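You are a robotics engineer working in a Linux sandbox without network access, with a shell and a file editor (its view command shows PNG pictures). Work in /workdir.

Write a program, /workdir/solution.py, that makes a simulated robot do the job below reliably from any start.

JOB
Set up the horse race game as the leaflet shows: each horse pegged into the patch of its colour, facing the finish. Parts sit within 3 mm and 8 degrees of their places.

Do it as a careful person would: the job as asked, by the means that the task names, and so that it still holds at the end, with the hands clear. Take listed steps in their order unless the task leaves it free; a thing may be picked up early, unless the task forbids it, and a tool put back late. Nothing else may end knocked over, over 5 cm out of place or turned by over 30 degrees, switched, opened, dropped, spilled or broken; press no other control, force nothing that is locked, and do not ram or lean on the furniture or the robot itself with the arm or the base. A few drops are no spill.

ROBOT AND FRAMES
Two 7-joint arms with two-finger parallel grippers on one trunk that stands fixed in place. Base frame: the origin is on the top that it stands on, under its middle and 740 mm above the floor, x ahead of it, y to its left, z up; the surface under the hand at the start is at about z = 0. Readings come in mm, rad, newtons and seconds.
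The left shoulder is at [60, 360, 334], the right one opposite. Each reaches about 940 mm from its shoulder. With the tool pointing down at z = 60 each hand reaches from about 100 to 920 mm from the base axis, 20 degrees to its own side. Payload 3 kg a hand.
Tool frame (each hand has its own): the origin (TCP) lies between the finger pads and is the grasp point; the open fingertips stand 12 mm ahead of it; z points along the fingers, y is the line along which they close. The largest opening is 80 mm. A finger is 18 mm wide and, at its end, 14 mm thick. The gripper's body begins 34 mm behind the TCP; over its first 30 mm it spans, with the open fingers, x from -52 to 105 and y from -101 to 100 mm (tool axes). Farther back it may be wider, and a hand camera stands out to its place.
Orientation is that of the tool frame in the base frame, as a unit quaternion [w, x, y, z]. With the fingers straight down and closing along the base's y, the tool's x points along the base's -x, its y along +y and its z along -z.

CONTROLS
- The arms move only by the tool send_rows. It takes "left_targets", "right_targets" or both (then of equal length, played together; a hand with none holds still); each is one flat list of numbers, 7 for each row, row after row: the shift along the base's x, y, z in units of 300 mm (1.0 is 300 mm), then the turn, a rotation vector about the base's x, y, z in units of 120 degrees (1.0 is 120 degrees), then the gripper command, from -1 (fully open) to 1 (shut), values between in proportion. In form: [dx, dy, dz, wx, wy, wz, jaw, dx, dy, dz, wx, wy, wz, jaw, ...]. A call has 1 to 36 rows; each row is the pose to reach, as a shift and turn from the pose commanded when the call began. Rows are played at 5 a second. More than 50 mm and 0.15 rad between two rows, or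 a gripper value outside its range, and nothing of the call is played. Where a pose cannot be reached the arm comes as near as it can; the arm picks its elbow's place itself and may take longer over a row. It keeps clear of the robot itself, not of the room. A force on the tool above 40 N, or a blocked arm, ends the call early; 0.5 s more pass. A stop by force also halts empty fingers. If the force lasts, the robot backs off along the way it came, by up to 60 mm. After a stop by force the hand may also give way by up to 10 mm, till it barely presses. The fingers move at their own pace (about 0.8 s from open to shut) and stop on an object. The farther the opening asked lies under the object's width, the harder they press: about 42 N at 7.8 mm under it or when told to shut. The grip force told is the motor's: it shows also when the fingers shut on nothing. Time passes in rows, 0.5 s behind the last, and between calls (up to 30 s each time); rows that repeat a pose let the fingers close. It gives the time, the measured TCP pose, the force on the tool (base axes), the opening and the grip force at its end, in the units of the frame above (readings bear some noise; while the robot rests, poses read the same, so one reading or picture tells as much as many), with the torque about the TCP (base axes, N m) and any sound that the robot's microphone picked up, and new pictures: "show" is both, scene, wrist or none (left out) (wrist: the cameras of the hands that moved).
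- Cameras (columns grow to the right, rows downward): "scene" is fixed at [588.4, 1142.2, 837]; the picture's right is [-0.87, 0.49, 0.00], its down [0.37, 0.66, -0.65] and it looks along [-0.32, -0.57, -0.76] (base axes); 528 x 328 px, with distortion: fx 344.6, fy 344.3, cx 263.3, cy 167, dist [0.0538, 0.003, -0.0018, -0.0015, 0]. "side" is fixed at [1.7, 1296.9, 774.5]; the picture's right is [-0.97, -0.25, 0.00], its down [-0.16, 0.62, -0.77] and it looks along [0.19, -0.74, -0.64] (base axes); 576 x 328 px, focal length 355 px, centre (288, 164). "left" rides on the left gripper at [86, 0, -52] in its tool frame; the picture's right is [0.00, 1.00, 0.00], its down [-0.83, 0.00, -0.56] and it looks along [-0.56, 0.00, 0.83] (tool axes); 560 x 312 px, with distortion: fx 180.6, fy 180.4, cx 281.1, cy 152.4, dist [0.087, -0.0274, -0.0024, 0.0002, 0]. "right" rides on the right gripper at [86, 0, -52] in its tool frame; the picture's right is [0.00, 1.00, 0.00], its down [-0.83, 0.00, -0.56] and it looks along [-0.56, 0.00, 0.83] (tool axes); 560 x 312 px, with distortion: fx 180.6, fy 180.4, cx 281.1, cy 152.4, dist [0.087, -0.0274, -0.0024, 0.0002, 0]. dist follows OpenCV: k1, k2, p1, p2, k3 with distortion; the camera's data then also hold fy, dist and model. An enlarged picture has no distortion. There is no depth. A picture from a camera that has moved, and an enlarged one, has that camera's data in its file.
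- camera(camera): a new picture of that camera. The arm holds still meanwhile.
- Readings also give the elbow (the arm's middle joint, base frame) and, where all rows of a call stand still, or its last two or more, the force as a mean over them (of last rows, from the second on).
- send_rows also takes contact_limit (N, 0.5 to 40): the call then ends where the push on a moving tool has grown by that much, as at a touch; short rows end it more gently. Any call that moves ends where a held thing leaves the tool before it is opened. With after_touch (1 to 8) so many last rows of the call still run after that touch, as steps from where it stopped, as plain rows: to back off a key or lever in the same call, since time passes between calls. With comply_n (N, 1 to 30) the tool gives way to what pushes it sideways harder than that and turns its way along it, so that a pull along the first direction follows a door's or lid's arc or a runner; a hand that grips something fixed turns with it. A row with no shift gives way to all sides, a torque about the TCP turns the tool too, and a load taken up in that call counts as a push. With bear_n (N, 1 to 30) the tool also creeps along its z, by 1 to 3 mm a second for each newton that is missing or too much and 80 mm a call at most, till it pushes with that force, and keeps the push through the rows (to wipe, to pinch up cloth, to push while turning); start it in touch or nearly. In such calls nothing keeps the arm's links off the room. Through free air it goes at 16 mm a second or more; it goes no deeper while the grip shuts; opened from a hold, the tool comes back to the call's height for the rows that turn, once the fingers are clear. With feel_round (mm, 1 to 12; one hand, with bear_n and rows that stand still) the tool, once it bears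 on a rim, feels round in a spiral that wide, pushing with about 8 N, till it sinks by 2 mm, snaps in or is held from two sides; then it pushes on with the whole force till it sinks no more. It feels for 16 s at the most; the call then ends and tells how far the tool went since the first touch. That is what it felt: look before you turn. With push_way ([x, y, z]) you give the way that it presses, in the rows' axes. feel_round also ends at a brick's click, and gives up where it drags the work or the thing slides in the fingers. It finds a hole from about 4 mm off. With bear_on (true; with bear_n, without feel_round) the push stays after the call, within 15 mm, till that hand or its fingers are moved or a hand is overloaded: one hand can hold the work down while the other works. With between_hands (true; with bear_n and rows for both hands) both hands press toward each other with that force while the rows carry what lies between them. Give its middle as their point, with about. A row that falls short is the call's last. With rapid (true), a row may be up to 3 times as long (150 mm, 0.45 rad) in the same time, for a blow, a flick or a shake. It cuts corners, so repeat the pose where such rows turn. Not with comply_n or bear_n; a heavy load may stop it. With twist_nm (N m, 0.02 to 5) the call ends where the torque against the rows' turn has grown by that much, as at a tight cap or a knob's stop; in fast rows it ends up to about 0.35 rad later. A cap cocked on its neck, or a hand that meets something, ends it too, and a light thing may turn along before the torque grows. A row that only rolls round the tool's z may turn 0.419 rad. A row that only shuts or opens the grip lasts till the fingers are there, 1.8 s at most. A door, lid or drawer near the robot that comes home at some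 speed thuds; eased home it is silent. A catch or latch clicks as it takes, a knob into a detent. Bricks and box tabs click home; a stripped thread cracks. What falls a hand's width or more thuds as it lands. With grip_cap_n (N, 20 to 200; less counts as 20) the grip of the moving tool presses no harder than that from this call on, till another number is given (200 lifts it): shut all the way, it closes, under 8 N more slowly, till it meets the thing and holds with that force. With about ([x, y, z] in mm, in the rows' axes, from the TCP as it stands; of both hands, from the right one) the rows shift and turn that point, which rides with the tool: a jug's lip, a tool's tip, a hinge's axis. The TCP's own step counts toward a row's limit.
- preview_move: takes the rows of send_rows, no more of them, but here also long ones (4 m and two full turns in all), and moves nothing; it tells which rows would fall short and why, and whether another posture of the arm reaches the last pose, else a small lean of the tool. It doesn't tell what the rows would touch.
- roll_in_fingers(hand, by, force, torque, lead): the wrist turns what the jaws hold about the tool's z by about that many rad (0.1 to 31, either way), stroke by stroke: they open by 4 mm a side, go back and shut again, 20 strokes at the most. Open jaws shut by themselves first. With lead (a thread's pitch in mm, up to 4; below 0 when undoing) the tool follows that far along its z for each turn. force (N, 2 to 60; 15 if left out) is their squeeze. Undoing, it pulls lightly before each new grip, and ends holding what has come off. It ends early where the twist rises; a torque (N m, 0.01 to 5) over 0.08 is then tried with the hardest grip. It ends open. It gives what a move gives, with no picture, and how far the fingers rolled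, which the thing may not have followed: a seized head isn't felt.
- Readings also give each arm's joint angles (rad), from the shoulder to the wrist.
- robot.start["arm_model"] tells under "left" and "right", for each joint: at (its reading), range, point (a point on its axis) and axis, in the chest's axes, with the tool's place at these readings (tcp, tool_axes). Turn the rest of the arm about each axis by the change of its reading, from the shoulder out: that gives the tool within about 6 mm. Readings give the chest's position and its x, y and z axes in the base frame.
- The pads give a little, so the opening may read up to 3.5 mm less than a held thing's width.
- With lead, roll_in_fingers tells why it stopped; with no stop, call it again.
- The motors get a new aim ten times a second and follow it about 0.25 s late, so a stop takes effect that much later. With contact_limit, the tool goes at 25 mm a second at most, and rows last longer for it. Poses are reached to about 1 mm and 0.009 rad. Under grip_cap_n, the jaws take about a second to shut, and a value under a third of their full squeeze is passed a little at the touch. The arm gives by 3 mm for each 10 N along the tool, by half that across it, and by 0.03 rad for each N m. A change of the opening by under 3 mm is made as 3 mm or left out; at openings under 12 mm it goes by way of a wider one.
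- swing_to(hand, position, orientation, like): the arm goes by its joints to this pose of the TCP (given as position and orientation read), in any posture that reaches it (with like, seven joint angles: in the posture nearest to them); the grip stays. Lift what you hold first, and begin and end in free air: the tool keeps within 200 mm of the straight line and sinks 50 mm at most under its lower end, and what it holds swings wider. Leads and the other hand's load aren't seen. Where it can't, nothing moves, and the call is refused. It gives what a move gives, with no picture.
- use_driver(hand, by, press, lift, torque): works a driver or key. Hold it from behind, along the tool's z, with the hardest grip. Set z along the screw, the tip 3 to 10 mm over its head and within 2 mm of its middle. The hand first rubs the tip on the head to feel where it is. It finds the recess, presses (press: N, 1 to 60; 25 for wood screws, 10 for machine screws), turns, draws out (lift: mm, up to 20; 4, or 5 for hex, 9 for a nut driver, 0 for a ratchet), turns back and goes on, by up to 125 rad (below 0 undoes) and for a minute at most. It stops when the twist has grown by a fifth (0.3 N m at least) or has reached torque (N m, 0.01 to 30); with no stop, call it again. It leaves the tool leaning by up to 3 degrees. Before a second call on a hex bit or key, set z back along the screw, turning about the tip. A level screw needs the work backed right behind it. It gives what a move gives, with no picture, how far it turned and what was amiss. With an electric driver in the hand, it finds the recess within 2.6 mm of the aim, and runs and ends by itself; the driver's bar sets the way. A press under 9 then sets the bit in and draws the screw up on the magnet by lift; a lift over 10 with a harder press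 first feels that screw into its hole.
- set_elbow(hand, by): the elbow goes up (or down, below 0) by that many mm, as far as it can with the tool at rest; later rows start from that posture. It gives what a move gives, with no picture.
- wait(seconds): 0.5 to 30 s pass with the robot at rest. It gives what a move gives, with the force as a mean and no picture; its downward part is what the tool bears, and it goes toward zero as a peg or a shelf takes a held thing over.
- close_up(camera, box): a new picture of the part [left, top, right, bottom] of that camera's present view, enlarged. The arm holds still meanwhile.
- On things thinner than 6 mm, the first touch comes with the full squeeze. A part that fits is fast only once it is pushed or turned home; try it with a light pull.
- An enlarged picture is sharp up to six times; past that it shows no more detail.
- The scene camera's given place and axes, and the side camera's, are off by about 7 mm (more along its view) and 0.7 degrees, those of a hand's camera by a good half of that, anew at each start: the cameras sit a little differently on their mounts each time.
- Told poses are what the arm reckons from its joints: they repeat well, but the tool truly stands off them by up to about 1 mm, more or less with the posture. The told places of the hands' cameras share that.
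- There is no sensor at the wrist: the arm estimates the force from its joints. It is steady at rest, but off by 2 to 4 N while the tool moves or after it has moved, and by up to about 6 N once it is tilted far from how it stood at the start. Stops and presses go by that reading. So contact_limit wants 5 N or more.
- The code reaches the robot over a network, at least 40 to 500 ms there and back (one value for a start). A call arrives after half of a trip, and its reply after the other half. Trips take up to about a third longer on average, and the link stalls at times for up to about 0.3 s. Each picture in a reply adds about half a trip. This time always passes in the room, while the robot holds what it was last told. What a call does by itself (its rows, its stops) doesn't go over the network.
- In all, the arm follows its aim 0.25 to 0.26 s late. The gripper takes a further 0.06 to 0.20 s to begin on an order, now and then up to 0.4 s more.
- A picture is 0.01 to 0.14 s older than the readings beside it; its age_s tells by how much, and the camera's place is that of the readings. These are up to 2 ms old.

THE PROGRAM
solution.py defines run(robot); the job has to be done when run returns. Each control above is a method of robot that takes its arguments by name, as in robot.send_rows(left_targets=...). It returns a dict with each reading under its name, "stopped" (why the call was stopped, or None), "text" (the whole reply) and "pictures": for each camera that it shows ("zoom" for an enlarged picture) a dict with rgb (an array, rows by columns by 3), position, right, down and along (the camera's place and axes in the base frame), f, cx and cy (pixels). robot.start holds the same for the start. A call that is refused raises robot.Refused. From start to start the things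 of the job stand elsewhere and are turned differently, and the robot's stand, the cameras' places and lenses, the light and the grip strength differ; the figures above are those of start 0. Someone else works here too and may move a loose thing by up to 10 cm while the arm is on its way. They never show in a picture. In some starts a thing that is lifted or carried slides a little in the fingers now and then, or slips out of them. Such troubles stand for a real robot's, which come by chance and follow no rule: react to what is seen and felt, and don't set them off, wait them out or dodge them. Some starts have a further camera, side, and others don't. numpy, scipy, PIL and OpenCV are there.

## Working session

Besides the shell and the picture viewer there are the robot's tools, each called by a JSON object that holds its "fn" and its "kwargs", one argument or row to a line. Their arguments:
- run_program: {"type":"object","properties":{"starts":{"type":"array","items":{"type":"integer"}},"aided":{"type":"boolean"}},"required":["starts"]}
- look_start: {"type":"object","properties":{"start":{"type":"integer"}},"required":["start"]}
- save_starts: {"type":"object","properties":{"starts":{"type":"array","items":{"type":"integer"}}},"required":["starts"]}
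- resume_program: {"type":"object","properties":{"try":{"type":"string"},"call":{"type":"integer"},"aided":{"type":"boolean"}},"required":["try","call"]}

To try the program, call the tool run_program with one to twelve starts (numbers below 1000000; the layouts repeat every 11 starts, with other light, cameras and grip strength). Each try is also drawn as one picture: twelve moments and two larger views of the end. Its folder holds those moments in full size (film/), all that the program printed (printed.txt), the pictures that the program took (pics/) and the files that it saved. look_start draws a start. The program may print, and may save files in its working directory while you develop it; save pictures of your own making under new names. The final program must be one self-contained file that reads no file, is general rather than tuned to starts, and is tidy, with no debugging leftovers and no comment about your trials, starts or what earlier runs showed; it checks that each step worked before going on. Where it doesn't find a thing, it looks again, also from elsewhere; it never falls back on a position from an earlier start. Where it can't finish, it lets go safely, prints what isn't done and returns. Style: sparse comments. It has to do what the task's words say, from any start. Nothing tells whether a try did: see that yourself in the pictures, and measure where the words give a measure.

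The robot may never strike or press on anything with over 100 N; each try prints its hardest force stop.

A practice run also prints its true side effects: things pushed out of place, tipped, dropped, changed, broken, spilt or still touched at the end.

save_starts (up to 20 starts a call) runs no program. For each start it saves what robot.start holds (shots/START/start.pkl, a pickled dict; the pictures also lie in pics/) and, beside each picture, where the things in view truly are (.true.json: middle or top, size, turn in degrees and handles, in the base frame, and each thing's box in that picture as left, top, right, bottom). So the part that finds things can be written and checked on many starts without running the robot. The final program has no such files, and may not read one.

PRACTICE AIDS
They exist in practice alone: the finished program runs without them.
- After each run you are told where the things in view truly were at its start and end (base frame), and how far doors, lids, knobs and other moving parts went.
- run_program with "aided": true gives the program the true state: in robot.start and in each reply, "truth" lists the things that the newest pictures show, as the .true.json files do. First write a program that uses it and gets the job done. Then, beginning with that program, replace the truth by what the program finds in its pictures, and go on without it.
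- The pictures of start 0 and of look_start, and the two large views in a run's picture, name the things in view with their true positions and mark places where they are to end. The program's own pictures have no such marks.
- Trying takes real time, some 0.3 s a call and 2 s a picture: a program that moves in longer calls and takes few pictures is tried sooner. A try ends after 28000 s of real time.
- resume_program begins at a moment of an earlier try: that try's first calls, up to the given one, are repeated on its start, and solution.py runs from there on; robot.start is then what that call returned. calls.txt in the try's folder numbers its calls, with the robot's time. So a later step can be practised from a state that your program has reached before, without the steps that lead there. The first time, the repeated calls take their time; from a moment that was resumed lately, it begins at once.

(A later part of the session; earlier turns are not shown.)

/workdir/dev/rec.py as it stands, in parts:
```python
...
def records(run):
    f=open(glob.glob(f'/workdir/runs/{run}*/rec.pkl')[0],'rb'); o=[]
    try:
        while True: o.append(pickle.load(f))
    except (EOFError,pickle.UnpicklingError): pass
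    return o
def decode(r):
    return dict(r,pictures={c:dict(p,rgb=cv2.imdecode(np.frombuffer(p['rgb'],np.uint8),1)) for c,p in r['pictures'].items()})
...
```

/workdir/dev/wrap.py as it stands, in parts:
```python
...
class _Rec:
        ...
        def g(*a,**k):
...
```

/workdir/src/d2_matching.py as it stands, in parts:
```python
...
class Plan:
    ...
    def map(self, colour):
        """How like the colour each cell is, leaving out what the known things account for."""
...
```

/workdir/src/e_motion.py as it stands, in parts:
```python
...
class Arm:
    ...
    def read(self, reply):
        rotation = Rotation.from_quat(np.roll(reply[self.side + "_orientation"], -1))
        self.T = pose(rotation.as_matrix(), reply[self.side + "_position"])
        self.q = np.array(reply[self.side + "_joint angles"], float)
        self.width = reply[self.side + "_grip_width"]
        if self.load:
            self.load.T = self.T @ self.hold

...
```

```bash
cd /workdir; cat src/b_shapes.py src/d_vision.py; cat dev/wrap.py dev/st.py
```

```text
# ---------------------------------------------------------------- shapes

# Edge rows: centre, tangent, the two face normals, rounding radius, role, polarity.
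CREASE, SMOOTH, PAINT = range(3)
Piece = namedtuple("Piece", "edges skin colour contains")
X_AXIS, Y_AXIS, Z_AXIS = np.eye(3)
ROUND = 24


def edge_rows(centres, tangent, first, second, radius=0.0, role=CREASE, polarity=0):
    columns = [np.broadcast_to(v, centres.shape) for v in (centres, tangent, first, second)]
    return np.hstack(columns + [np.broadcast_to(v, len(centres))[:, None] for v in (radius, role, polarity)])


def between(a, b, step):
    count = max(1, round(np.linalg.norm(b - a) / step))
    return a + (b - a) * (np.arange(count)[:, None] + .5) / count


def prism(outline, half, colour, rounding=0.0, step=1.6, y=0.0):
    """An anticlockwise outline in x and z, drawn out along y."""
    outline = np.array(outline, float)
    corners = np.c_[outline[:, 0], np.full(len(outline), y), outline[:, 1]]
    sides = unit(np.roll(corners, -1, 0) - corners)
    normals = np.cross(Y_AXIS, sides)
    edges, skin = [], []
    for a, b, side, normal, before in zip(corners, np.roll(corners, -1, 0), sides, normals, np.roll(normals, 1, 0)):
        rim = between(a, b, step)
        for face in (Y_AXIS, -Y_AXIS):
            edges.append(edge_rows(rim + face * (half - rounding) - normal * rounding, side, normal, face, rounding))
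        if before @ side < 0:
            across = between(a - half * Y_AXIS, a + half * Y_AXIS, step) - (normal + before) * rounding
            edges.append(edge_rows(across, Y_AXIS, normal, before, rounding, CREASE if normal @ before < .85 else SMOOTH))
        wall = (rim[:, None] + between(-half * Y_AXIS, half * Y_AXIS, step)).reshape(-1, 3)
        skin.append(np.hstack([wall, np.broadcast_to(normal, wall.shape)]))

    def contains(X):
        inside = np.zeros(X.shape[:-1], bool)
        for (x0, z0), (x1, z1) in zip(outline, np.roll(outline, -1, 0)):
            if z0 != z1:
                inside ^= ((z0 > X[..., 2]) != (z1 > X[..., 2])) & (X[..., 0] < x0 + (X[..., 2] - z0) * (x1 - x0) / (z1 - z0))
        return inside & (np.abs(X[..., 1] - y) < half)

    lo, hi = corners.min(0), corners.max(0)
    sheet = lattice(np.arange(lo[0] + step / 2, hi[0], step), [y], np.arange(lo[2] + step / 2, hi[2], step))
    sheet = sheet[contains(sheet)]
    skin += [np.hstack([sheet + face * half, np.broadcast_to(face, sheet.shape)]) for face in (Y_AXIS, -Y_AXIS)]
    return Piece(np.vstack(edges), np.vstack(skin), colour, contains)


def slab(x0, x1, z0, z1, half, colour, rounding=0.0, step=1.6):
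    return prism([(x0, z0), (x1, z0), (x1, z1), (x0, z1)], half, colour, rounding, step)


def lathe(profile, colour, x=0.0, step=1.6):
    """A profile of radius and height, from the bottom up, turned about z."""
    profile, origin = np.array(profile, float), x * X_AXIS
    slopes = unit(np.diff(profile, axis=0))

    def around(radial, height, angles):
        return np.c_[radial * np.cos(angles), radial * np.sin(angles), np.full(len(angles), height)]

    def circle(radius):
        return np.linspace(0, 2 * np.pi, max(6, round(2 * np.pi * radius / step)), endpoint=False)

    edges, skin, sectors = [], [], np.arange(8) * np.pi / 4
    for i, (a, b, (dr, dz)) in enumerate(zip(profile, profile[1:], slopes)):
        for r, z in between(a, b, step):
            skin.append(np.hstack([origin + around(r, z, circle(r)), around(dz, -dr, circle(r))]))
            if dz > .4:
                centres = np.tile(origin + (z + r * dr / dz) * Z_AXIS, (8, 1))
                edges.append(edge_rows(centres, around(dr, dz, sectors), around(dz, -dr, sectors - np.pi / 8),
                                       around(dz, -dr, sectors + np.pi / 8), r / dz, SMOOTH))
        er, ez = slopes[i - 1]
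        if i and er * dz - ez * dr > 0:
            angles = circle(a[0])
            edges.append(edge_rows(origin + around(*a, angles), around(1, 0, angles + np.pi / 2), around(dz, -dr, angles),
                                   around(ez, -er, angles), 0, CREASE if er * dr + ez * dz < .85 else SMOOTH))
    solid = prism(profile, 1, colour).contains

    def contains(X):
        radius = np.hypot(X[..., 0] - x, X[..., 1]) + 1e-3
        return solid(np.stack([radius, 0 * radius, X[..., 2]], -1))

    return Piece(np.vstack(edges), np.vstack(skin), colour, contains)


def stroke(a, b, normal, polarity=0, step=2.5):
    a, b = np.array(a, float), np.array(b, float)
    return edge_rows(between(a, b, step), unit(b - a), normal, normal, 0, PAINT, polarity)


def ring(centre, radius, count, upright=False):
    angles = np.linspace(0, 2 * np.pi, count, endpoint=False)
    out = np.c_[np.cos(angles), np.sin(angles), 0 * angles]
    normal = out if upright else Z_AXIS
    return edge_rows(centre + radius * out, np.cross(Z_AXIS, out), normal, normal, 0, PAINT)


class Shape:
    """Edges and coloured skin of a thing in its own frame, which has x along it and z up from its seat.

    Stances are the rolls and pitches at which it can rest, each with the range of headings worth trying.
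    Turns is in how many headings it looks alike.
    """

    def __init__(self, pieces, stances, marks=(), paint=None, boxes=None, convex=False, turns=1):
        self.stances, self.is_round = stances, turns == ROUND
        self.symmetries = np.array([turn("z", 360 * k / turns) for k in range(turns)])
        self.edges = np.vstack([p.edges for p in pieces] + list(marks))
        skin = np.vstack([p.skin for p in pieces])
        colours = np.concatenate([np.full(len(p.skin), p.colour, dtype="U8") for p in pieces])
        outer = ~np.any([p.contains(skin[:, :3] + .3 * skin[:, 3:]) for p in pieces], 0)
        self.skin, self.normals, self.colours = skin[outer, :3], skin[outer, 3:], colours[outer]
        if paint:
            paint(self.skin, self.normals, self.colours)
        self.lo, self.hi = self.skin.min(0), self.skin.max(0)
        self.centre, self.size = (self.lo + self.hi) / 2, np.linalg.norm(self.hi - self.lo)
        self.boxes = boxes or [Box(self.lo, self.hi)]
        self.hull = np.vstack([box.skin(max(9, self.size / 25)) for box in self.boxes])
        self.filled = None
        if not convex:
            axes = [np.arange(lo - .75, hi + 1, .5) for lo, hi in zip(self.lo, self.hi)]
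            cells = lattice(*axes).reshape(*map(len, axes), 3)
            self.filled = np.any([p.contains(cells) for p in pieces], 0)

    def corners(self, T=EYE, margin=0):
        return apply(T, lattice(*zip(self.lo - margin, self.hi + margin)))

    def offset(self, first, second):
        """How far the shape's ends lie apart between two poses."""
        ends = self.corners() * [not self.is_round, 0, 1]
        return np.linalg.norm(apply(first @ self.symmetries, ends) - apply(second, ends), axis=-1).max(1).min()

    def shades(self, X, eye):
        """Which points the shape itself hides from the eye."""
        if self.filled is None:
            return np.zeros(len(X), bool)
        ray = unit(eye - X) + 1e-9
        depth = np.maximum((self.lo - X) / ray, (self.hi - X) / ray).min(1).clip(0)
        steps = X[:, None] + ray[:, None] * (depth[:, None] * np.linspace(0, 1, 28) ** 1.5)[..., None]
        cells = np.clip((steps - self.lo + 1) * 2, 0, np.array(self.filled.shape) - 1).astype(int)
        return self.filled[cells[..., 0], cells[..., 1], cells[..., 2]].any(1)

    def lines(self, eye):
        """Edges turned to the eye: points, tangents, outward normals, whether each is a sure one, and polarity."""
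        centre, tangent, first, second = (self.edges[:, i:i + 3] for i in (0, 3, 6, 9))
        radius, role, polarity = self.edges[:, 12:].T
        ray = unit(eye - centre - unit(first + second) * radius[:, None])
        a, b = dot(first, ray), dot(second, ray)
        contour = a * b < 0
        outward = unit(np.where(contour[:, None], first * np.abs(b)[:, None] + second * np.abs(a)[:, None], first + second))
        shown = contour | ((role != SMOOTH) & (np.minimum(a, b) > .12))
        points = centre + outward * radius[:, None]
        return points[shown], tangent[shown], outward[shown], (contour | (role == PAINT))[shown], polarity[shown]


# ---------------------------------------------------------------- seeing

def colour_cast(rgb):
    """The camera's gain for each colour, from the grey things that fill most of a picture."""
    tone = np.log(rgb.reshape(-1, 3)[::7] + 1.0)
    tone = tone[(tone.min(1) > 3.7) & (tone.max(1) < 5.45)]
    tone, cast = tone - tone.mean(1, keepdims=True), np.zeros(3)
    for radius in (.25, .12, .06):
        cast = np.median(np.vstack([tone[np.linalg.norm(tone - cast, axis=1) < radius], cast]), 0)
    return np.exp(cast).astype(np.float32)


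class View:
    def __init__(self, picture, cast=1, mount=EYE, blockers=()):
        axes = np.column_stack([picture[k] for k in ("right", "down", "along")])
        self.told = pose(Rotation.from_matrix(axes).as_matrix(), picture["position"])
        self.tool, self.blockers = self.told @ inv(CAMERA), list(blockers)
        self.f, self.principal = picture["f"], np.array([picture["cx"], picture["cy"]])
        self.size = np.array(picture["rgb"].shape[1::-1])
        self.rgb = cv2.GaussianBlur(picture["rgb"].astype(np.float32) / cast, (0, 0), .7)
        tone = np.log(self.rgb + 14)
        grey = tone.mean(2, keepdims=True)
        self.tone = grey + 2 * (tone - grey)
        self.remount(mount)

    def remount(self, mount):
        self.T = self.told @ mount
        self.eye = self.T[:3, 3]

    def project(self, X):
        d = (X - self.eye) @ self.T[:3, :3]
        return d[..., :2] / np.maximum(d[..., 2:], 1e-3) * self.f + self.principal

    def shows(self, X, blockers=()):
        uv = self.project(X)
        inside = ((uv > 2) & (uv < self.size - 3)).all(-1)
        inside[inside] = ~hidden(self.blockers + list(blockers), X[inside], self.eye)
        return inside

    def sample(self, image, uv):
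        uv = np.clip(uv, -1, 2000).astype(np.float32)
        return cv2.remap(image, uv[..., 0], uv[..., 1], cv2.INTER_LINEAR, borderMode=cv2.BORDER_REPLICATE)


def visible_lines(shape, T, view, blockers, most):
    eye = apply(inv(T), view.eye)
    lines = shape.lines(eye)
    keep = np.flatnonzero(view.shows(apply(T, lines[0] + .5 * lines[2]), blockers))
    keep = keep[np.linspace(0, len(keep) - 1, min(len(keep), most)).astype(int)]
    keep = keep[~shape.shades(lines[0][keep] + .55 * lines[2][keep], eye)]
    return [column[keep] for column in lines]


def probe_lines(lines, T, view, spread):
    """Searches across each edge: its direction, its offset in mm, its weight and how well it is borne out."""
    X, tangent, _, _, polarity = lines
    across = unit(np.cross(tangent, X - apply(inv(T), view.eye)))
    uv = view.project(apply(T, X))
    normal = unit(view.project(apply(T, X + .1 * tangent)) - uv)[:, ::-1] * [1, -1]
    scale = dot(view.project(apply(T, X + .1 * across)) - uv, normal) * 10
    normal, scale = normal * np.sign(scale)[:, None], np.abs(scale) + 1e-6
    sigma = np.maximum(spread * scale, .8)
    pitch = np.maximum(.8, sigma / 3.2)[:, None]
    steps = np.arange(-10, 11) * pitch
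    profile = view.sample(view.tone, uv[:, None] + steps[..., None] * normal[:, None])
    change = profile[:, 2:] - profile[:, :-2]
    strength = np.where(polarity[:, None] != 0, (-polarity[:, None] * change.mean(2)).clip(0), np.sqrt((change ** 2).mean(2)))
    before, peak, after = strength[:, :-2], strength[:, 1:-1], strength[:, 2:]
    is_peak = (peak > before) & (peak >= after)
    offset = is_peak * (steps[:, 2:-2] + pitch * .5 * (before - after) / np.minimum(before - 2 * peak + after, -1e-6))
    weight = is_peak * peak ** 2 / (peak ** 2 + .01) * np.exp(-.5 * (offset / sigma[:, None]) ** 2)
    support = weight.max(1)
    weight = weight ** 2 * np.sqrt(peak)
    return across, dot(weight, offset) / (weight.sum(1) + 1e-9) / scale, support * (spread * scale / sigma) ** 2, support


def on_level(shape, T, give=.02):
    """The slack of a thing that rests on a level top."""
    return 30, 30, give, give / 3, give / 3, .02 if shape.is_round and abs(T[2, 2]) > .9 else 30


def refine(shape, T, views, slack, axes=None, spreads=(2.5, 1.5, .8, .4), blockers=(), most=500):
    """Fits the shape's edges to the pictures: its pose, and how well the edges, those of its ends too, are borne out.

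    Slack is how far (mm, degrees) it may leave T along the axes.
    """
    base = pose(np.eye(3) if axes is None else axes[:3, :3], apply(T, shape.centre))
    stiffness = np.diag(1 / (np.array(slack) * np.repeat([1, np.pi / 180], 3)) ** 2)
    change, start = np.zeros(6), inv(base) @ T
    for spread in spreads:
        lines = [visible_lines(shape, T, view, blockers, most) for view in views]
        seen = [(found, view) for found, view in zip(lines, views) if len(found[0]) > 5]
        for _ in range(3):
            normal, pull, local = stiffness.copy(), -stiffness @ change, inv(base) @ T
            for found, view in seen:
                across, offset, weight, _ = probe_lines(found, T, view, spread)
                across = across @ local[:3, :3].T
                slope = np.hstack([across, np.cross(apply(local, found[0]) - change[:3], across)])
                weight = weight * np.where(found[3], 1, .5) / (2 * spread) ** 2
                normal += slope.T * weight @ slope
                pull += slope.T * weight @ offset
            change += 1.3 * np.linalg.solve(normal, pull)
            T = base @ twist(change) @ start
    probes = [np.column_stack(probe_lines(found, T, view, .4))[found[3]] for found, view in seen]
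    lengthwise, support = np.vstack(probes + [np.zeros((8, 6))])[:, [0, 5]].T
    return T, min(support.mean(), .22 + (support @ lengthwise ** 2 + .05) / (lengthwise @ lengthwise + .5))


def lock_on_board(view, board):
    """The board's pose as the picture has it, tried from ever farther round the given one, and its support."""
    fits = []
    for reach in (13, 26):
        if not fits or fits[0][1] < .6:
            fits += [refine(BOARD, board @ shift(*offset), [view], [30] * 6, spreads=(6, 4, 2.5, 1.5, .8, .4, .4), most=900)
                     for offset in lattice(*[span(-reach, reach, 13)] * 2)]
            fits.sort(key=lambda fit: -fit[1])
    return fits[0]


def calibrate(views, board, give):
    """The camera's true place on its hand and the board's pose, which may shift by give; None if the pictures don't tell."""
    fits = [(view, *lock_on_board(view, board)) for view in views]
    pairs = [(view, T) for view, T, support in fits if support > .5]
    corners = lattice((-70, 70), (-60, 60), (0,))
    leeway = np.array([4, 4, 4, .008, .008, .008, give, give, .5, .001, .001, give / 300])

    def gaps(v):
        true = apply(board @ twist(v[6:]), corners)
        return np.array([apply(view.told @ twist(v[:6]) @ inv(view.told) @ T, corners) - true for view, T in pairs])

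    while len(pairs) >= (2 if give > 1 else 1):
        v = least_squares(lambda v: np.append(gaps(v), v / leeway), np.zeros(12), loss="soft_l1").x
        errors = np.linalg.norm(gaps(v), axis=-1).mean(1)
        if errors.max() < 4:
            return twist(v[:6]), board @ twist(v[6:])
        del pairs[errors.argmax()]
    return None


# DEV
import pickle,time,sys,io,traceback
np.set_printoptions(precision=1,suppress=True,linewidth=220)
def _show(way):
    if not way[1]: return 'NO WAY'
    o=f'{way[0]:.1f}'
    for st in way[1]:
        if isinstance(st,Station):
            if st.T is None: continue
            o+=f' [{st.arm.side[0]} c{st.cost:.1f} tilt{angle(st.T[:3,2],-Z_AXIS):.0f} roll{np.degrees(np.arcsin(st.T[2,1])):.0f} at{inv(st.hold.T)[:3,3].round()} w{st.hold.width:.0f}+{st.opening-st.hold.width:.0f}{"" if st.closing is EYE else " HINGE"}]'
        else: o+=f' <meet {st.giver.chain.frames(st.giving)[0,6,:3,3].round()} w{st.hold.width:.0f}>'
    return o
_K=np.array([1,1,1,57.3,57.3,57.3])
class _Rec:
    def __init__(s,robot,log):
        s.robot,s.start,s.Refused,s.log,s.n,s.t=robot,robot.start,robot.Refused,log,0,0
        s.out=open('rec.pkl','wb'); pickle.dump(robot.start,s.out); s.truth=[]
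    def __getattr__(s,name):
        def f(**k):
            s.n+=1
            if s.n>1800: s.log('CALL CAP'); raise SystemExit('call cap')
            try: r=getattr(s.robot,name)(**k)
            except s.Refused as e:
                pickle.dump((name,k,str(e)),s.out); s.log('  REFUSED',name,k.get('hand'),np.array(k.get('position',0)),str(e)[:160]); raise
            q=dict(r); q['pictures']={c:dict(p,rgb=cv2.imencode('.png',p['rgb'])[1].tobytes()) for c,p in r.get('pictures',{}).items()}
            pickle.dump((name,k,q),s.out); s.out.flush(); s.t=r.get('t',s.t); s.truth=r.get('truth') or s.truth
            if name=='send_rows' and r['stopped']:
                sd='left' if 'left_targets' in k else 'right'
                s.log('   rows',sd[0],len(k[sd+'_targets'])//7,np.array(r[sd+'_position']),'F',np.array(r[sd+'_force']),'w',r[sd+'_grip_width'],str(r['stopped']).split('):')[-1][:50])
            if name=='swing_to' and r['stopped']: s.log('   SWING STOPPED',r['text'][:300])
            for line in r.get('text','').split('\n'):
                if 'sound' in line.lower() or 'heard' in line.lower(): s.log('   SOUND',line[:200])
            return r
        return f
def _snapper(G,R,path):
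    """dumps cell states at each advance and stock-taking"""
    import pickle
    out=open(path,'wb'); V=G['View']; init=V.__init__; seen={}
    def init2(s,picture,cast=1,mount=G['EYE'],blockers=()):
        init(s,picture,cast,mount,blockers); s.args=(picture,cast)
    V.__init__=init2
    def solid(b): return ('box',b.T,b.half) if hasattr(b,'half') else ('ball',b.centre,b.extent)
    def state(c):
        things=[c.board,c.leaflet]+c.blocks+c.parts
        return dict(n=R.n,surveyed=c.surveyed,truth=R.truth,things=[(t.T,t.known,t.not_at) for t in things],
                    arms=[dict({k:getattr(a,k) for k in('T','q','width','mount','hold','grasp','opening','reluctance','barred','rest')},load=c.parts.index(a.load) if a.load else None) for a in c.arms])
    def view(v):
        if getattr(v,'key',None) is None:
            v.key=len(seen); seen[v.key]=1; p,cast=v.args
            pickle.dump(('view',v.key,dict(p,rgb=G['cv2'].imencode('.png',p['rgb'])[1].tobytes()),cast,G['inv'](v.told)@v.T,[solid(b) for b in v.blockers]),out)
        return v.key
    adv,stock=G['advance'],G['take_stock']
    def advance(c,name,slot,*a):
        pickle.dump(('advance',state(c),name,slot),out); out.flush(); return adv(c,name,slot,*a)
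    def take_stock(c,views,*a,**k):
        pickle.dump(('stock',state(c),[view(v) for v in views]),out); out.flush(); return stock(c,views,*a,**k)
    G['advance'],G['take_stock']=advance,take_stock
_run=run
def run(robot):
    G=globals(); file=open('log.txt','w'); t0=time.process_time()
    def log(*a): print(f'{R.n:4d} {R.t:6.1f} {time.process_time()-t0:4.0f}',*a,file=file,flush=True)
    R=_Rec(robot,log); depth=[]; sup=[]; held=[]; G['LOG']=log; _snapper(G,R,'snap.pkl')
    def tr(name,centre):
        ts=[t for t in R.truth if name in t['name']]
        if not ts: return ''
        t=min(ts,key=lambda t:np.linalg.norm(centre-t['centre'])); return f"| true {np.array(t['centre'])-centre} yaw {t['yaw']} tilt {t.get('tilt')}"
    def hook(name,before=None,after=None):
        f=G[name]
        def g(*a,**k):
            if before: before(*a,**k)
            depth.append(name)
            try: r=f(*a,**k)
            except Halt as e:
                if len(depth)<4 and name!='advance': log('HALT in',name,e)
                raise
            except Exception:
                log('BUG in',name,traceback.format_exc()); raise
            finally: depth.pop()
            if after: after(r,*a,**k)
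            return r
        G[name]=g
    names={HORSE:'horse',FENCE:'fence',CUP:'cup',POST:'post',BEAM:'beam',BOARD:'board'}
    def refined(r,shape,T,views,*a,**k):
        sup.append(r[1])
        if depth and depth[-1] in('inspect','aim','hand_over','review'):
            v=views[0]; ax=v.tool if depth[-1]=='gauge' else EYE; C=apply(r[0],shape.centre)
            d=np.r_[(C-apply(T,shape.centre))@ax[:3,:3],untwist(r[0]@inv(T))[3:]@ax[:3,:3]*57.3]
            log('    fit',depth[-1],names[shape],f'{r[1]:.2f}',d,f'yaw {heading(r[0][:3,0]):.1f} tilt {angle(r[0][:3,2],Z_AXIS):.1f}',tr(names[shape],C))
    hook('refine',None,refined)
    hook('glimpse_board',None,lambda r,c:log('glimpse',round(r.score,2),r.T is not None and (r.T[:2,3],round(heading(r.T[:3,0])))))
    hook('find_board',None,lambda r,c:log('board',c.board.T[:3,3],round(heading(c.board.T[:3,0]),1)))
    hook('align_camera',None,lambda r,a,*_:log('align',a.side,r,untwist(a.mount)*_K,a.cell.board.T[:3,3],round(heading(a.cell.board.T[:3,0]),1)))
    hook('tour',None,lambda r,*a,**k:log('tour',[v.eye for v in r]))
    hook('search',None,lambda r,th,*a,**k:log('   search',th.name,[(round(float(f.score),2),*apply(f.T,th.shape.centre).round().astype(int).tolist()) for f in r[:5]]))
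    hook('tumbled_finds',None,lambda r,th,*a,**k:log('   tumbled',th.name,[(round(float(f.score),2),*apply(f.T,th.shape.centre).round().astype(int).tolist(),round(angle(f.T[:3,2],Z_AXIS))) for f in ranked(r)[:4]]))
    hook('is_doubtful',None,lambda r,th,*a:r and log('   doubtful',th.name))
    hook('take_stock',None,lambda r,c,v,*a:log('stock; missing',[p.name for p in c.parts+c.blocks if not p.known],c.leaflet.T is not None))
    hook('hunt',lambda c,p,*a:log('HUNT',p.name),lambda r,c,p,*a:log(' found',p.name,p.centre,f'tilt {angle(p.T[:3,2],Z_AXIS):.0f}',len(p.rivals),tr(p.name,p.centre)))
    hook('plan',None,lambda r,c,p,g:log(' plan',p.name,p.centre,_show(r)))
    hook('fill',lambda c,n,s:log('=== ',n,s[:3,3]))
    for n in('pick','hand_over','place'): hook(n,(lambda n:lambda *a:log(' ',n))(n))
    for n in('inspect','aim'): hook(n)
    hook('close_on',None,lambda r,a,h:log('   closed',r,a.width,h.width))
    hook('insert',None,lambda r,a,t,*_:log('   INSERT',r,round(height_over(a,t),1),(a.T-t)[:3,3]))
    def gauged(r,a,v,**k):
        d=a.hold@inv(a.grasp); C=a.load.centre
        log('    gauge',' '.join(f'{s:.2f}' for s in sup[:8]),f'n{len(sup)} {max(sup):.2f}','SLID' if a.grasp is not held[0] else '',(a.hold-held[0])[:3,3],(untwist(a.hold@inv(held[0]))*_K)[3:],f'tilt {angle(a.load.T[:3,2],Z_AXIS):.1f}',tr(names[a.load.shape],C))
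    def gauging(a,v,**k): sup.clear(); held[:]=[a.grasp]
    hook('gauge',gauging,gauged)
    hook('check_seat',lambda *a:sup.clear(),lambda r,c,p,seat,v:log('    seat',p.name,r,p.T is seat,' '.join(f'{s:.2f}' for s in sup),tr(names[p.shape],apply(seat,p.shape.centre))))
    hook('advance'); hook('get_ready'); hook('hindrance',None,lambda r,*a:log('  hindrance',[p.name for p in r]))
    hook('review',lambda c:log('REVIEW')); hook('set_aside',lambda *a:log('SET ASIDE'))
    hook('make_room',lambda c,p,g:log('MAKE ROOM',p.name,p.centre))
    hook('shove',lambda c,p,s:log('SHOVE',p.name,p.centre,s.arm.side,f'tilt {angle(s.T[:3,2],-Z_AXIS):.0f}',s.T[:3,3],s.closing[:3,3]),lambda r,c,p,s:log('  shoved to',p.centre,tr(p.name,p.centre)))
    _run(R); log('end')
exec(open('/workdir/dev/rec.py').read())
np.set_printoptions(precision=1,suppress=True,linewidth=220)
exec(open('/workdir/dev/wrap.py').read().split('_K=')[0].replace('# DEV',''))
class Snap:
    def __init__(s,run):
        s.dir=glob.glob(f'/workdir/runs/{run}')[0]; s.start=pickle.load(open(s.dir+'/rec.pkl','rb')); f=open(s.dir+'/snap.pkl','rb'); s.pics={}; s.steps=[]
        try:
            while True:
                e=pickle.load(f)
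                if e[0]=='view': s.pics[e[1]]=e[2:]
                else: s.steps.append(e)
        except (EOFError,pickle.UnpicklingError): pass
    def cell(s,st):
        c=Cell(Fake(s.start)); c.surveyed=st['surveyed']; c.truth=st['truth']; c.n=st['n']
        for t,(T,k,na) in zip([c.board,c.leaflet]+c.blocks+c.parts,st['things']): t.T,t.known,t.not_at=T,k,list(na)
        for a,d in zip(c.arms,st['arms']):
            a.__dict__.update(d); a.barred=list(a.barred); a.load=None if d['load'] is None else c.parts[d['load']]
        return c
    def view(s,key):
        p,cast,mount,bl=s.pics[key]; p=dict(p,rgb=cv2.imdecode(np.frombuffer(p['rgb'],np.uint8),1))
        v=View(p,cast,mount,[Box(-b[2],b[2],b[1]) if b[0]=='box' else Ball(b[1],b[2]) for b in bl]); v.raw=p['rgb']; return v
    def at(s,kind,n,i=0):
        e=[e for e in s.steps if e[0]==kind and e[1]['n']>=n][i]; c=s.cell(e[1])
        return (c,e[2],e[3]) if kind=='advance' else (c,[s.view(k) for k in e[2]])
```

```bash
cd /workdir; awk '$1>=300 && $1<=400' runs/042_start994/log.txt | cut -c1-220 | head -90; grep -n "search fence" runs/042_start994/log.txt | cut -c1-260
```

```text
 302  439.5  104     gauge 0.64 0.64 0.64 0.64 0.62 0.64 0.64 0.64 n8 0.64  [-0.1  0.   0.1] [-0.1  0.1 -0. ] tilt 0.4 
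 302  439.5  104     fit aim board 0.73 [ 0.1  0.2 -0.2  0.  -0.  -0. ] yaw -91.1 tilt 0.0 
 304  442.6  104     gauge 0.58 0.59 0.60 0.59 0.59 0.59 0.59 0.58 n8 0.60  [-0.   0.3 -0. ] [-0.5  0.1 -0.1] tilt 0.5 
 304  442.6  104     fit aim board 0.77 [-0.1  0.  -0.   0.  -0.   0. ] yaw -91.1 tilt 0.1 
 305  445.2  104    rows l 7 [190.2 518.   44.6] F [0.2 0.1 0.3] w 7.9  the force on the tool changed by as much as was a
 306  445.2  104     gauge 0.61 0.43 0.44 0.56 0.47 0.57 0.57 n7 0.61  [ 0.1  0.3 -0.1] [-0.5  0.  -0. ] tilt 0.2 
 306  445.2  104    INSERT True -0.6 [-0.7  0.2 -0.7]
 309  448.1  105     seat fence True True 0.63 0.49 0.57 0.61 
 309  448.1  105 ===  fence [  24. -122.    0.]
 309  448.1  114  plan fence [271.3 102.8  40. ] 18.7 [r c0.5 tilt0 roll-0 at[24.  0. 14.] w8+14] <meet [480. 281. 163.] w10> [l c10.9 tilt56 roll0 at[52.  0. 21.] w10+7 HINGE]
 309  448.1  114   pick
 318  474.5  114     fit inspect fence 0.52 [-1.6 -1.   0.2 -0.  -0.  -0.1] yaw -89.9 tilt 180.0 
 318  474.5  114     fit inspect fence 0.34 [-1.6  1.5  0.1  0.   0.  -0. ] yaw -90.0 tilt 0.0 
 318  474.5  114     fit inspect fence 0.48 [-0.9 -3.3 -0.2 -0.   0.1  0. ] yaw -89.9 tilt 0.1 
 320  478.9  114    closed True 7.3 8
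 322  480.1  116     gauge 0.50 0.52 0.50 0.44 0.51 0.47 0.46 0.50 n68 0.53  [-0.1  0.2 -0.4] [-0.1  0.1 -0.1] tilt 179.7 
 322  480.1  123  plan fence [270.1 102.2 100.9] 17.9 <meet [480. 281. 163.] w10> [l c10.9 tilt56 roll0 at[52.  0. 21.] w10+7 HINGE]
 322  480.1  123   hand_over
 329  496.4  125     gauge 0.47 0.47 0.51 0.44 0.47 0.48 0.47 0.42 n68 0.53  [-0.2  0.2 -0.4] [-0.1  0.2 -0.2] tilt 129.4 
 330  496.4  125     fit hand_over fence 0.56 [ 0.8 -0.8  0.6 -0.2  0.  -0.2] yaw -90.4 tilt 129.7 
 332  503.2  125    closed True 9.2 10
 337  514.0  126     gauge 0.59 0.56 0.54 0.57 0.54 0.54 0.55 0.55 n8 0.59  [0.1 0.  0.4] [ 0.1  0.1 -0.3] tilt 129.5 
 337  514.0  133  plan fence [480.4 290.7 185.3] 10.9 [l c10.9 tilt56 roll-0 at[-52.   0.  21.] w10+7 HINGE]
 337  514.0  133   place
 338  514.0  133   REFUSED swing_to left [296.9 314.4 138.8] it found no way there; nothing moved
 341  528.1  133   REFUSED swing_to left [187.8 309.6 113.7] it found no way there; nothing moved
 345  530.6  134     gauge 0.66 0.66 0.59 0.63 0.59 0.60 0.66 0.60 n8 0.66  [-0.1 -0.3  0.7] [ 0.2  0.1 -0.1] tilt 4.4 
 345  530.6  134     fit aim board 0.75 [-0.6  0.8  0.9  0.1 -0.1 -0. ] yaw -91.1 tilt 0.1 
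 347  534.0  134     gauge 0.63 0.61 0.58 0.60 0.58 0.60 0.58 0.61 n8 0.63  [ 0.1 -0.2  0.1] [ 0.   0.  -0.1] tilt 4.2 
 347  534.0  134     fit aim board 0.74 [ 0.1 -0.4  0.8  0.1 -0.1  0. ] yaw -91.1 tilt 0.1 
 349  536.5  134     gauge 0.68 0.47 0.59 0.59 0.68 0.61 0.57 n7 0.68  [ 0.2 -0.2 -0.3] [ 0.3 -0.  -0.2] tilt 4.2 
 349  536.5  134    INSERT True -3.2 [-0.3  0.6 -3.3]
 355  545.5  135     seat fence True True 0.60 0.50 0.63 0.55 
 355  545.5  135 ===  cup [158.  18.   0.]
 355  545.5  137  plan cup [130.7 180.6  25. ] 0.2 [r c0.1 tilt0 roll-0 at[-0.  0. 32.] w26+14] [r c0.1 tilt0 roll0 at[-0.  0. 32.] w26+7]
 355  545.5  137   pick
 363  561.1  138     fit inspect cup 0.75 [-1.1  0.1 -0.6 -0.  -0.1 -0. ] yaw 0.0 tilt 0.1 
 365  565.6  138    closed True 25.1 25.6
 367  566.9  138     gauge 0.78 0.79 0.79 0.79 0.79 0.79 0.79 0.79 n8 0.79  [-0.5  0.4 -0.5] [-0.4  0.2  0. ] tilt 0.5 
 367  566.9  138  plan cup [129.6 181.4  84.3] 0.1 [r c0.1 tilt0 roll-0 at[-1. -0. 32.] w26+7]
 367  566.9  138   place
 370  569.4  138     gauge 0.71 0.72 0.72 0.71 0.72 0.71 0.71 0.71 n8 0.72  [-0.4  0.4 -0.6] [-0.3  0.2 -0. ] tilt 0.1 
 370  569.4  138     fit aim board 0.76 [-0.6  1.5 -0.2  0.2 -0.2 -0. ] yaw -91.1 tilt 0.2 
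 372  572.4  139     gauge 0.75 0.76 0.75 0.76 0.76 0.76 0.76 0.76 n8 0.76  [-0.4  0.4 -0.6] [-0.3  0.1 -0. ] tilt 0.1 
 372  572.4  139     fit aim board 0.75 [ 0.1 -0.2 -0.3  0.1 -0.2  0. ] yaw -91.1 tilt 0.2 
 373  574.5  139    rows r 7 [324.9 227.3  62.4] F [-0.4  1.3 -1.4] w 25.1  the force on the tool changed by as much as was a
 375  592.1  139     gauge 0.78 0.48 0.51 0.68 0.65 0.45 0.39 n7 0.78  [-1.1  0.4 -3.3] [-0.3 -0.1 -0. ] tilt 0.6 
 375  592.1  139    INSERT True -2.5 [-0.2 -0.1 -2.6]
 378  595.7  139     seat cup True True 0.73 0.43 
 378  595.7  139 REVIEW
 381  597.8  139 tour [array([333.1,  79. , 357.8])]
 381  597.8  139     fit review board 0.73 [ 0.9 -0.7 -0.   0.  -0.  -0. ] yaw -91.1 tilt 0.0 
 381  597.8  140     seat yellow horse True True 0.59 0.60 0.62 0.64 
 381  597.8  140     seat blue horse True True 0.59 0.44 0.57 0.50 
 381  597.8  140     seat red horse True True 0.61 0.38 0.45 0.44 
 381  597.8  140     seat black horse True True 0.62 0.26 0.39 0.34 
 381  597.8  140     seat orange horse True True 0.58 0.40 0.45 0.37 
 381  597.8  140     seat purple horse True True 0.62 0.38 0.50 0.48 
 381  597.8  141     seat fence True True 0.54 0.27 0.28 0.22 
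 381  597.8  141     seat fence True True 0.65 0.38 0.50 0.46 
 381  597.8  141     seat fence True True 0.64 0.43 0.44 0.46 
 381  597.8  141     seat fence True True 0.59 0.39 0.40 0.42 
 381  597.8  141     seat cup True True 0.67 0.56 
 381  597.8  141 ===  yellow horse [-132.   18.    0.]
 381  597.8  141 ===  blue horse [-68.  54.   0.]
 381  597.8  141 ===  red horse [-132.   90.    0.]
 381  597.8  141 ===  black horse [-68. -90.   0.]
 381  597.8  141 ===  orange horse [-132.  -54.    0.]
 381  597.8  141 ===  purple horse [-68. -18.   0.]
 381  597.8  141 ===  fence [-104.  122.    0.]
 381  597.8  141 ===  fence [ 24. 122.   0.]
 381  597.8  141 ===  fence [-104. -122.    0.]
 381  597.8  141 ===  fence [  24. -122.    0.]
 381  597.8  141 ===  cup [158.  18.   0.]
 381  597.8  141 ===  post [116. 122.   0.]
 381  597.8  148  plan post [415.7 150.2  60. ] 0.2 [r c0.1 tilt0 roll-0 at[-0.  0. 57.] w14+14] [r c0.1 tilt0 roll0 at[-0.  0. 57.] w14+7]
 381  597.8  148   pick
 385  608.9  148     fit inspect post 0.68 [-0.4 -0.8 -0.6  0.2 -0.1 -0. ] yaw -0.0 tilt 0.2 
 387  613.3  148    closed True 13.9 14
 389  614.5  148     gauge 0.70 0.72 0.72 0.71 0.72 0.71 0.72 0.72 n8 0.72  [-0.4 -0.   0.9] [ 0.2 -0.4 -0. ] tilt 0.7 
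 389  614.5  148  plan post [414.5 150.1 117.7] 0.1 [r c0.1 tilt0 roll0 at[ 0. -0. 58.] w15+7]
 389  614.5  148   place
 392  618.7  148     gauge 0.68 0.71 0.70 0.71 0.71 0.71 0.71 0.71 n8 0.71  [-0.7 -0.1  1.5] [ 0.2 -0.2 -0. ] tilt 0.2 
 392  618.7  148     fit aim board 0.70 [ 0.  -0.7 -0.5  0.1  0.  -0.1] yaw -91.2 tilt 0.1 
 394  621.8  149     gauge 0.69 0.72 0.72 0.72 0.72 0.72 0.72 0.72 n8 0.72  [-0.5 -0.1  1.4] [ 0.2 -0.1 -0. ] tilt 0.3 
 394  621.8  149     fit aim board 0.72 [ 0.3 -0.  -0.4  0.1  0.  -0. ] yaw -91.2 tilt 0.1 
 395  624.5  149    rows r 7 [431.1 265.6  80.1] F [-1.1  2.  -0.1] w 13.9  the force on the tool changed by as much as was a
 396  624.5  149     gauge 0.72 0.42 0.54 0.64 0.49 0.46 0.38 n7 0.72  [-0.6 -0.4  1.4] [ 0.5 -0.2 -0. ] tilt 0.4 
 396  624.5  149    INSERT True 0.4 [ 0.7 -0.3  0.4]
 399  627.2  149     seat post True True 0.71 0.52 
15:  70   95.9   47    search fence [(0.91, 226, 103, 30), (0.9, 316, 103, 30), (0.82, 550, 97, 20), (0.7, 271, 103, 40), (0.66, 272, 84, 30)]
```

```bash
cd /workdir; cat src/f_cell.py; cat dev/u2.py dev/rec.py
```

```text
# ---------------------------------------------------------------- the table and what is on it

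NEXT_GAME = 425


class Thing:
    def __init__(self, name, shape, colour):
        self.name, self.shape, self.colour = name, shape, colour
        self.T, self.known, self.is_sure = None, False, True
        self.rivals, self.not_at, self.doubts, self.shoves = [], [], 0, 0
        self.colours = np.where(shape.colours == "own", colour, shape.colours)
        self.shades = sorted(set(self.colours) - {""})
        self.palette = np.where(self.colours == "", -1, np.searchsorted(self.shades, self.colours))

    @property
    def centre(self):
        return apply(self.T, self.shape.centre)

    def solids(self):
        return [] if self.T is None else [box.at(self.T) for box in self.shape.boxes]


class Cell:
    def __init__(self, robot):
        self.robot = robot
        self.arms = [Arm(self, side) for side in ("left", "right")]
        self.board, self.leaflet = Thing("board", BOARD, "wood"), Thing("leaflet", LEAFLET, "wood")
        self.blocks = [Thing("block", shape, "wood") for shape in BLOCKS]
        self.parts = ([Thing(f"{colour} horse", HORSE, colour) for colour in PATCHES]
                      + [Thing("fence", FENCE, "white") for _ in range(4)] + [Thing("cup", CUP, "gold")]
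                      + [Thing("post", POST, "red") for _ in range(2)] + [Thing("beam", BEAM, "red")])
        self.surveyed = self.heard_fall = False

    def call(self, control, **arguments):
        try:
            reply = getattr(self.robot, control)(**arguments)
        except self.robot.Refused as refusal:
            raise Refusal(f"{control} was refused") from refusal
        self.heard_fall |= "thud" in reply["text"]
        if "left_position" in reply:
            for arm in self.arms:
                arm.read(reply)
        return reply

    def bounds(self):
        """Room that the arms keep out of: the walls, the next game, and where nothing has been looked at."""
        wall = self.board.T[1, 3] + 1020 if self.board.known else max(510, self.robot.start["left_position"][1] + 140)
        out = [Box((715, -2000, 0), (900, 2000, 1200)), Box((-500, wall, 0), (900, 2000, 1200)),
               Box((-1200, -2000, -500), (-220, 2000, 170))]
        if self.board.T is None:
            return out + [Box((-100, -2000, 0), (800, 2000, 280))]
        x, y = self.board.T[:2, 3]
        out += [Box((440, -2000, 0), (900, y - 620, 285)), Box((160, -2000, 0), (900, y - 620, 130)),
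                Box((160, -2000, 0), (900, y - 470, 35))]
        if self.leaflet.T is None:
            out.append(Box((x + 140, y - 300, 0), (900, y + 300, 275)))
        return out if self.surveyed else out + [Box((-100, -2000, 0), (900, 2000, 115))]

    def low_air(self):
        """Layers that a swing leaves as soon as it can: over the whole table, and a thicker one over the next game."""
        layers = [Box((-100, -2000, -500), (900, 2000, 40))]
        return layers if self.board.T is None else layers + [Box((-100, -2000, -500), (900, self.board.T[1, 3] - NEXT_GAME, 150))]

    def floors(self):
        return [solid for thing in [self.board] + self.blocks for solid in thing.solids()]

    def fixtures(self):
        return self.bounds() + self.leaflet.solids()

    def part_solids(self, but=None):
        return [solid for part in self.parts if part is not but for solid in part.solids()]

    def solids(self, but=None):
        return [TABLE] + self.floors() + self.fixtures() + self.part_solids(but)

    def obstructions(self, part):
        return self.floors() + self.leaflet.solids()[:1] + self.part_solids(part)

    def holder(self, part):
        return next((arm for arm in self.arms if arm.load is part), None)

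    def sits_in(self, part, name, slot):
        return part.name == name and part.known and not self.holder(part) and part.shape.offset(part.T, self.board.T @ slot) < 3

    def is_seated(self, part):
        return any(self.sits_in(part, *step) for step in SLOTS)

    def loose(self):
        return [part for part in self.parts if part.known and not self.holder(part) and not self.is_seated(part)]

    def is_filled(self, name, slot):
        return any(self.sits_in(part, name, slot) for part in self.parts)

    def unfilled(self):
        return [(name, slot) for name, slot in SLOTS if not self.is_filled(name, slot)]

    def stands_on(self, part, floor):
        return part.T is not None and not self.holder(part) and floor.solids()[0].distance(part.centre * [1, 1, 0]) < 2

    def move_floor(self, floor, T):
        """Sets the pose of the board or a block, and takes along what stands on it."""
        if floor.T is not None:
            T = max(T @ floor.shape.symmetries, key=lambda option: option[:3, 0] @ floor.T[:3, 0])
            for part in self.parts:
                if self.stands_on(part, floor):
                    part.T = T @ inv(floor.T) @ part.T
        floor.T, floor.known = T, True

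    def photograph(self, camera, lo, hi, zoom=None):
        """The part lo to hi of a camera's view, in one enlargement or, at a given zoom, pieced together from several."""
        full = np.array(self.robot.start["pictures"][camera]["rgb"].shape[1::-1], float)
        lo, hi = np.clip(lo, 0, full - 20), np.clip(hi, 20, full)
        size = full / max(zoom or 1, min(6, (full / (hi - lo)).min()))
        counts = np.ceil((hi - lo - size - 1) / (size - 8)).clip(0).astype(int) + 1
        starts = [np.linspace(a, b - s, n) if n > 1 else [np.clip((a + b - s) / 2, 0, f - s)]
                  for a, b, s, n, f in zip(lo, hi, size, counts, full)]
        tiles = [self.call("close_up", camera=camera, box=[*corner.tolist(), *(corner + size).tolist()])["pictures"]["zoom"]
                 for corner in lattice(*starts)]
        if len(tiles) == 1:
            return tiles[0]
        f = tiles[0]["f"]
        corners = np.array([(np.array([[0, 0], full - 1]) - [t["cx"], t["cy"]]) * f / t["f"] for t in tiles])
        grid = corners.reshape(*counts, 2, 2)
        origin = np.array([grid[0, :, 0, 0].max(), grid[:, 0, 0, 1].max()])
        extent = np.array([grid[-1, :, 1, 0].min(), grid[:, -1, 1, 1].min()]) - origin
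        canvas = np.zeros((int(extent[1]), int(extent[0]), 4), np.float32)
        for tile, corner in zip(tiles, corners[:, 0] - origin):
            layer = np.dstack([tile["rgb"], np.ones(tile["rgb"].shape[:2])]).astype(np.float32)
            layer = cv2.warpAffine(layer, np.c_[np.eye(2) * f / tile["f"], corner], canvas.shape[1::-1])
            shared, filled = (layer[..., 3] > .999) & (canvas[..., 3] > .999), layer[..., 3] > .999
            if shared.sum() > 200:
                layer[..., :3] *= np.median((canvas[shared, :3] + 1) / (layer[shared, :3] + 1), 0)
            canvas[filled] = layer[filled]
        canvas = canvas[..., :3].clip(0, 255).astype(np.uint8)
        return dict(tiles[0], rgb=canvas, cx=-origin[0], cy=-origin[1])
exec(open('/workdir/dev/rec.py').read())
R=records(sys.argv[1]); a,b=int(sys.argv[2]),int(sys.argv[3]); P=np.array([float(x) for x in sys.argv[4:7]]); ims=[]
for n in range(a,b):
    name,k,r=R[n]
    if name!='close_up': continue
    p=decode(r)['pictures']['zoom']; v=View(p)
    if v.shows(P[None])[0]:
        u=v.project(P); rr=int(80*v.f/np.linalg.norm(P-v.eye))
        im=cv2.getRectSubPix(p['rgb'],(2*rr,2*rr),tuple(map(float,u))); im=cv2.resize(im,(240,240),interpolation=cv2.INTER_CUBIC)
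        cv2.putText(im,f'{n} {k["camera"][0]}',(3,15),0,.5,(255,255,0),1); ims.append(im)
print(len(ims)); ims=ims[-15:]
while len(ims)%5: ims.append(ims[0]*0)
cv2.imwrite('/workdir/dev/g.png',np.vstack([np.hstack(ims[i:i+5]) for i in range(0,len(ims),5)])[...,::-1])
import sys,glob,json,time,pickle,os
ORDER='a_geometry b_shapes b2_models c_kinematics d_vision d2_matching g_finding e_motion f_cell h_planning i_survey j_job'.split()
LIBS=ORDER
exec(open('/workdir/dev/lib.py').read())
def records(run):
    f=open(glob.glob(f'/workdir/runs/{run}*/rec.pkl')[0],'rb'); o=[]
    try:
        while True: o.append(pickle.load(f))
    except (EOFError,pickle.UnpicklingError): pass
    return o
def decode(r):
    return dict(r,pictures={c:dict(p,rgb=cv2.imdecode(np.frombuffer(p['rgb'],np.uint8),1)) for c,p in r['pictures'].items()})
class Fake:
    Refused=Exception
    def __init__(s,start): s.start=start
```

```bash
cd /workdir; cat > dev/x1.py <<'E'
exec(open('/workdir/dev/rec.py').read())
R=records(sys.argv[1]); ims=[]
for n in map(int,sys.argv[2:]):
    name,k,r=R[n]
    if name!='close_up': print(n,name); continue
    im=decode(r)['pictures']['zoom']['rgb'].copy(); cv2.putText(im,f'{n} {k["camera"][0]}',(3,15),0,.5,(255,255,0),1); ims.append(im)
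while len(ims)%3: ims.append(ims[0]*0)
cv2.imwrite('/workdir/dev/g.png',np.vstack([np.hstack(ims[i:i+3]) for i in range(0,len(ims),3)])[...,::-1])
E
python dev/x1.py 042_start994 318 322 329 330 337 345 347 349 355
```

```text
(no output)
```

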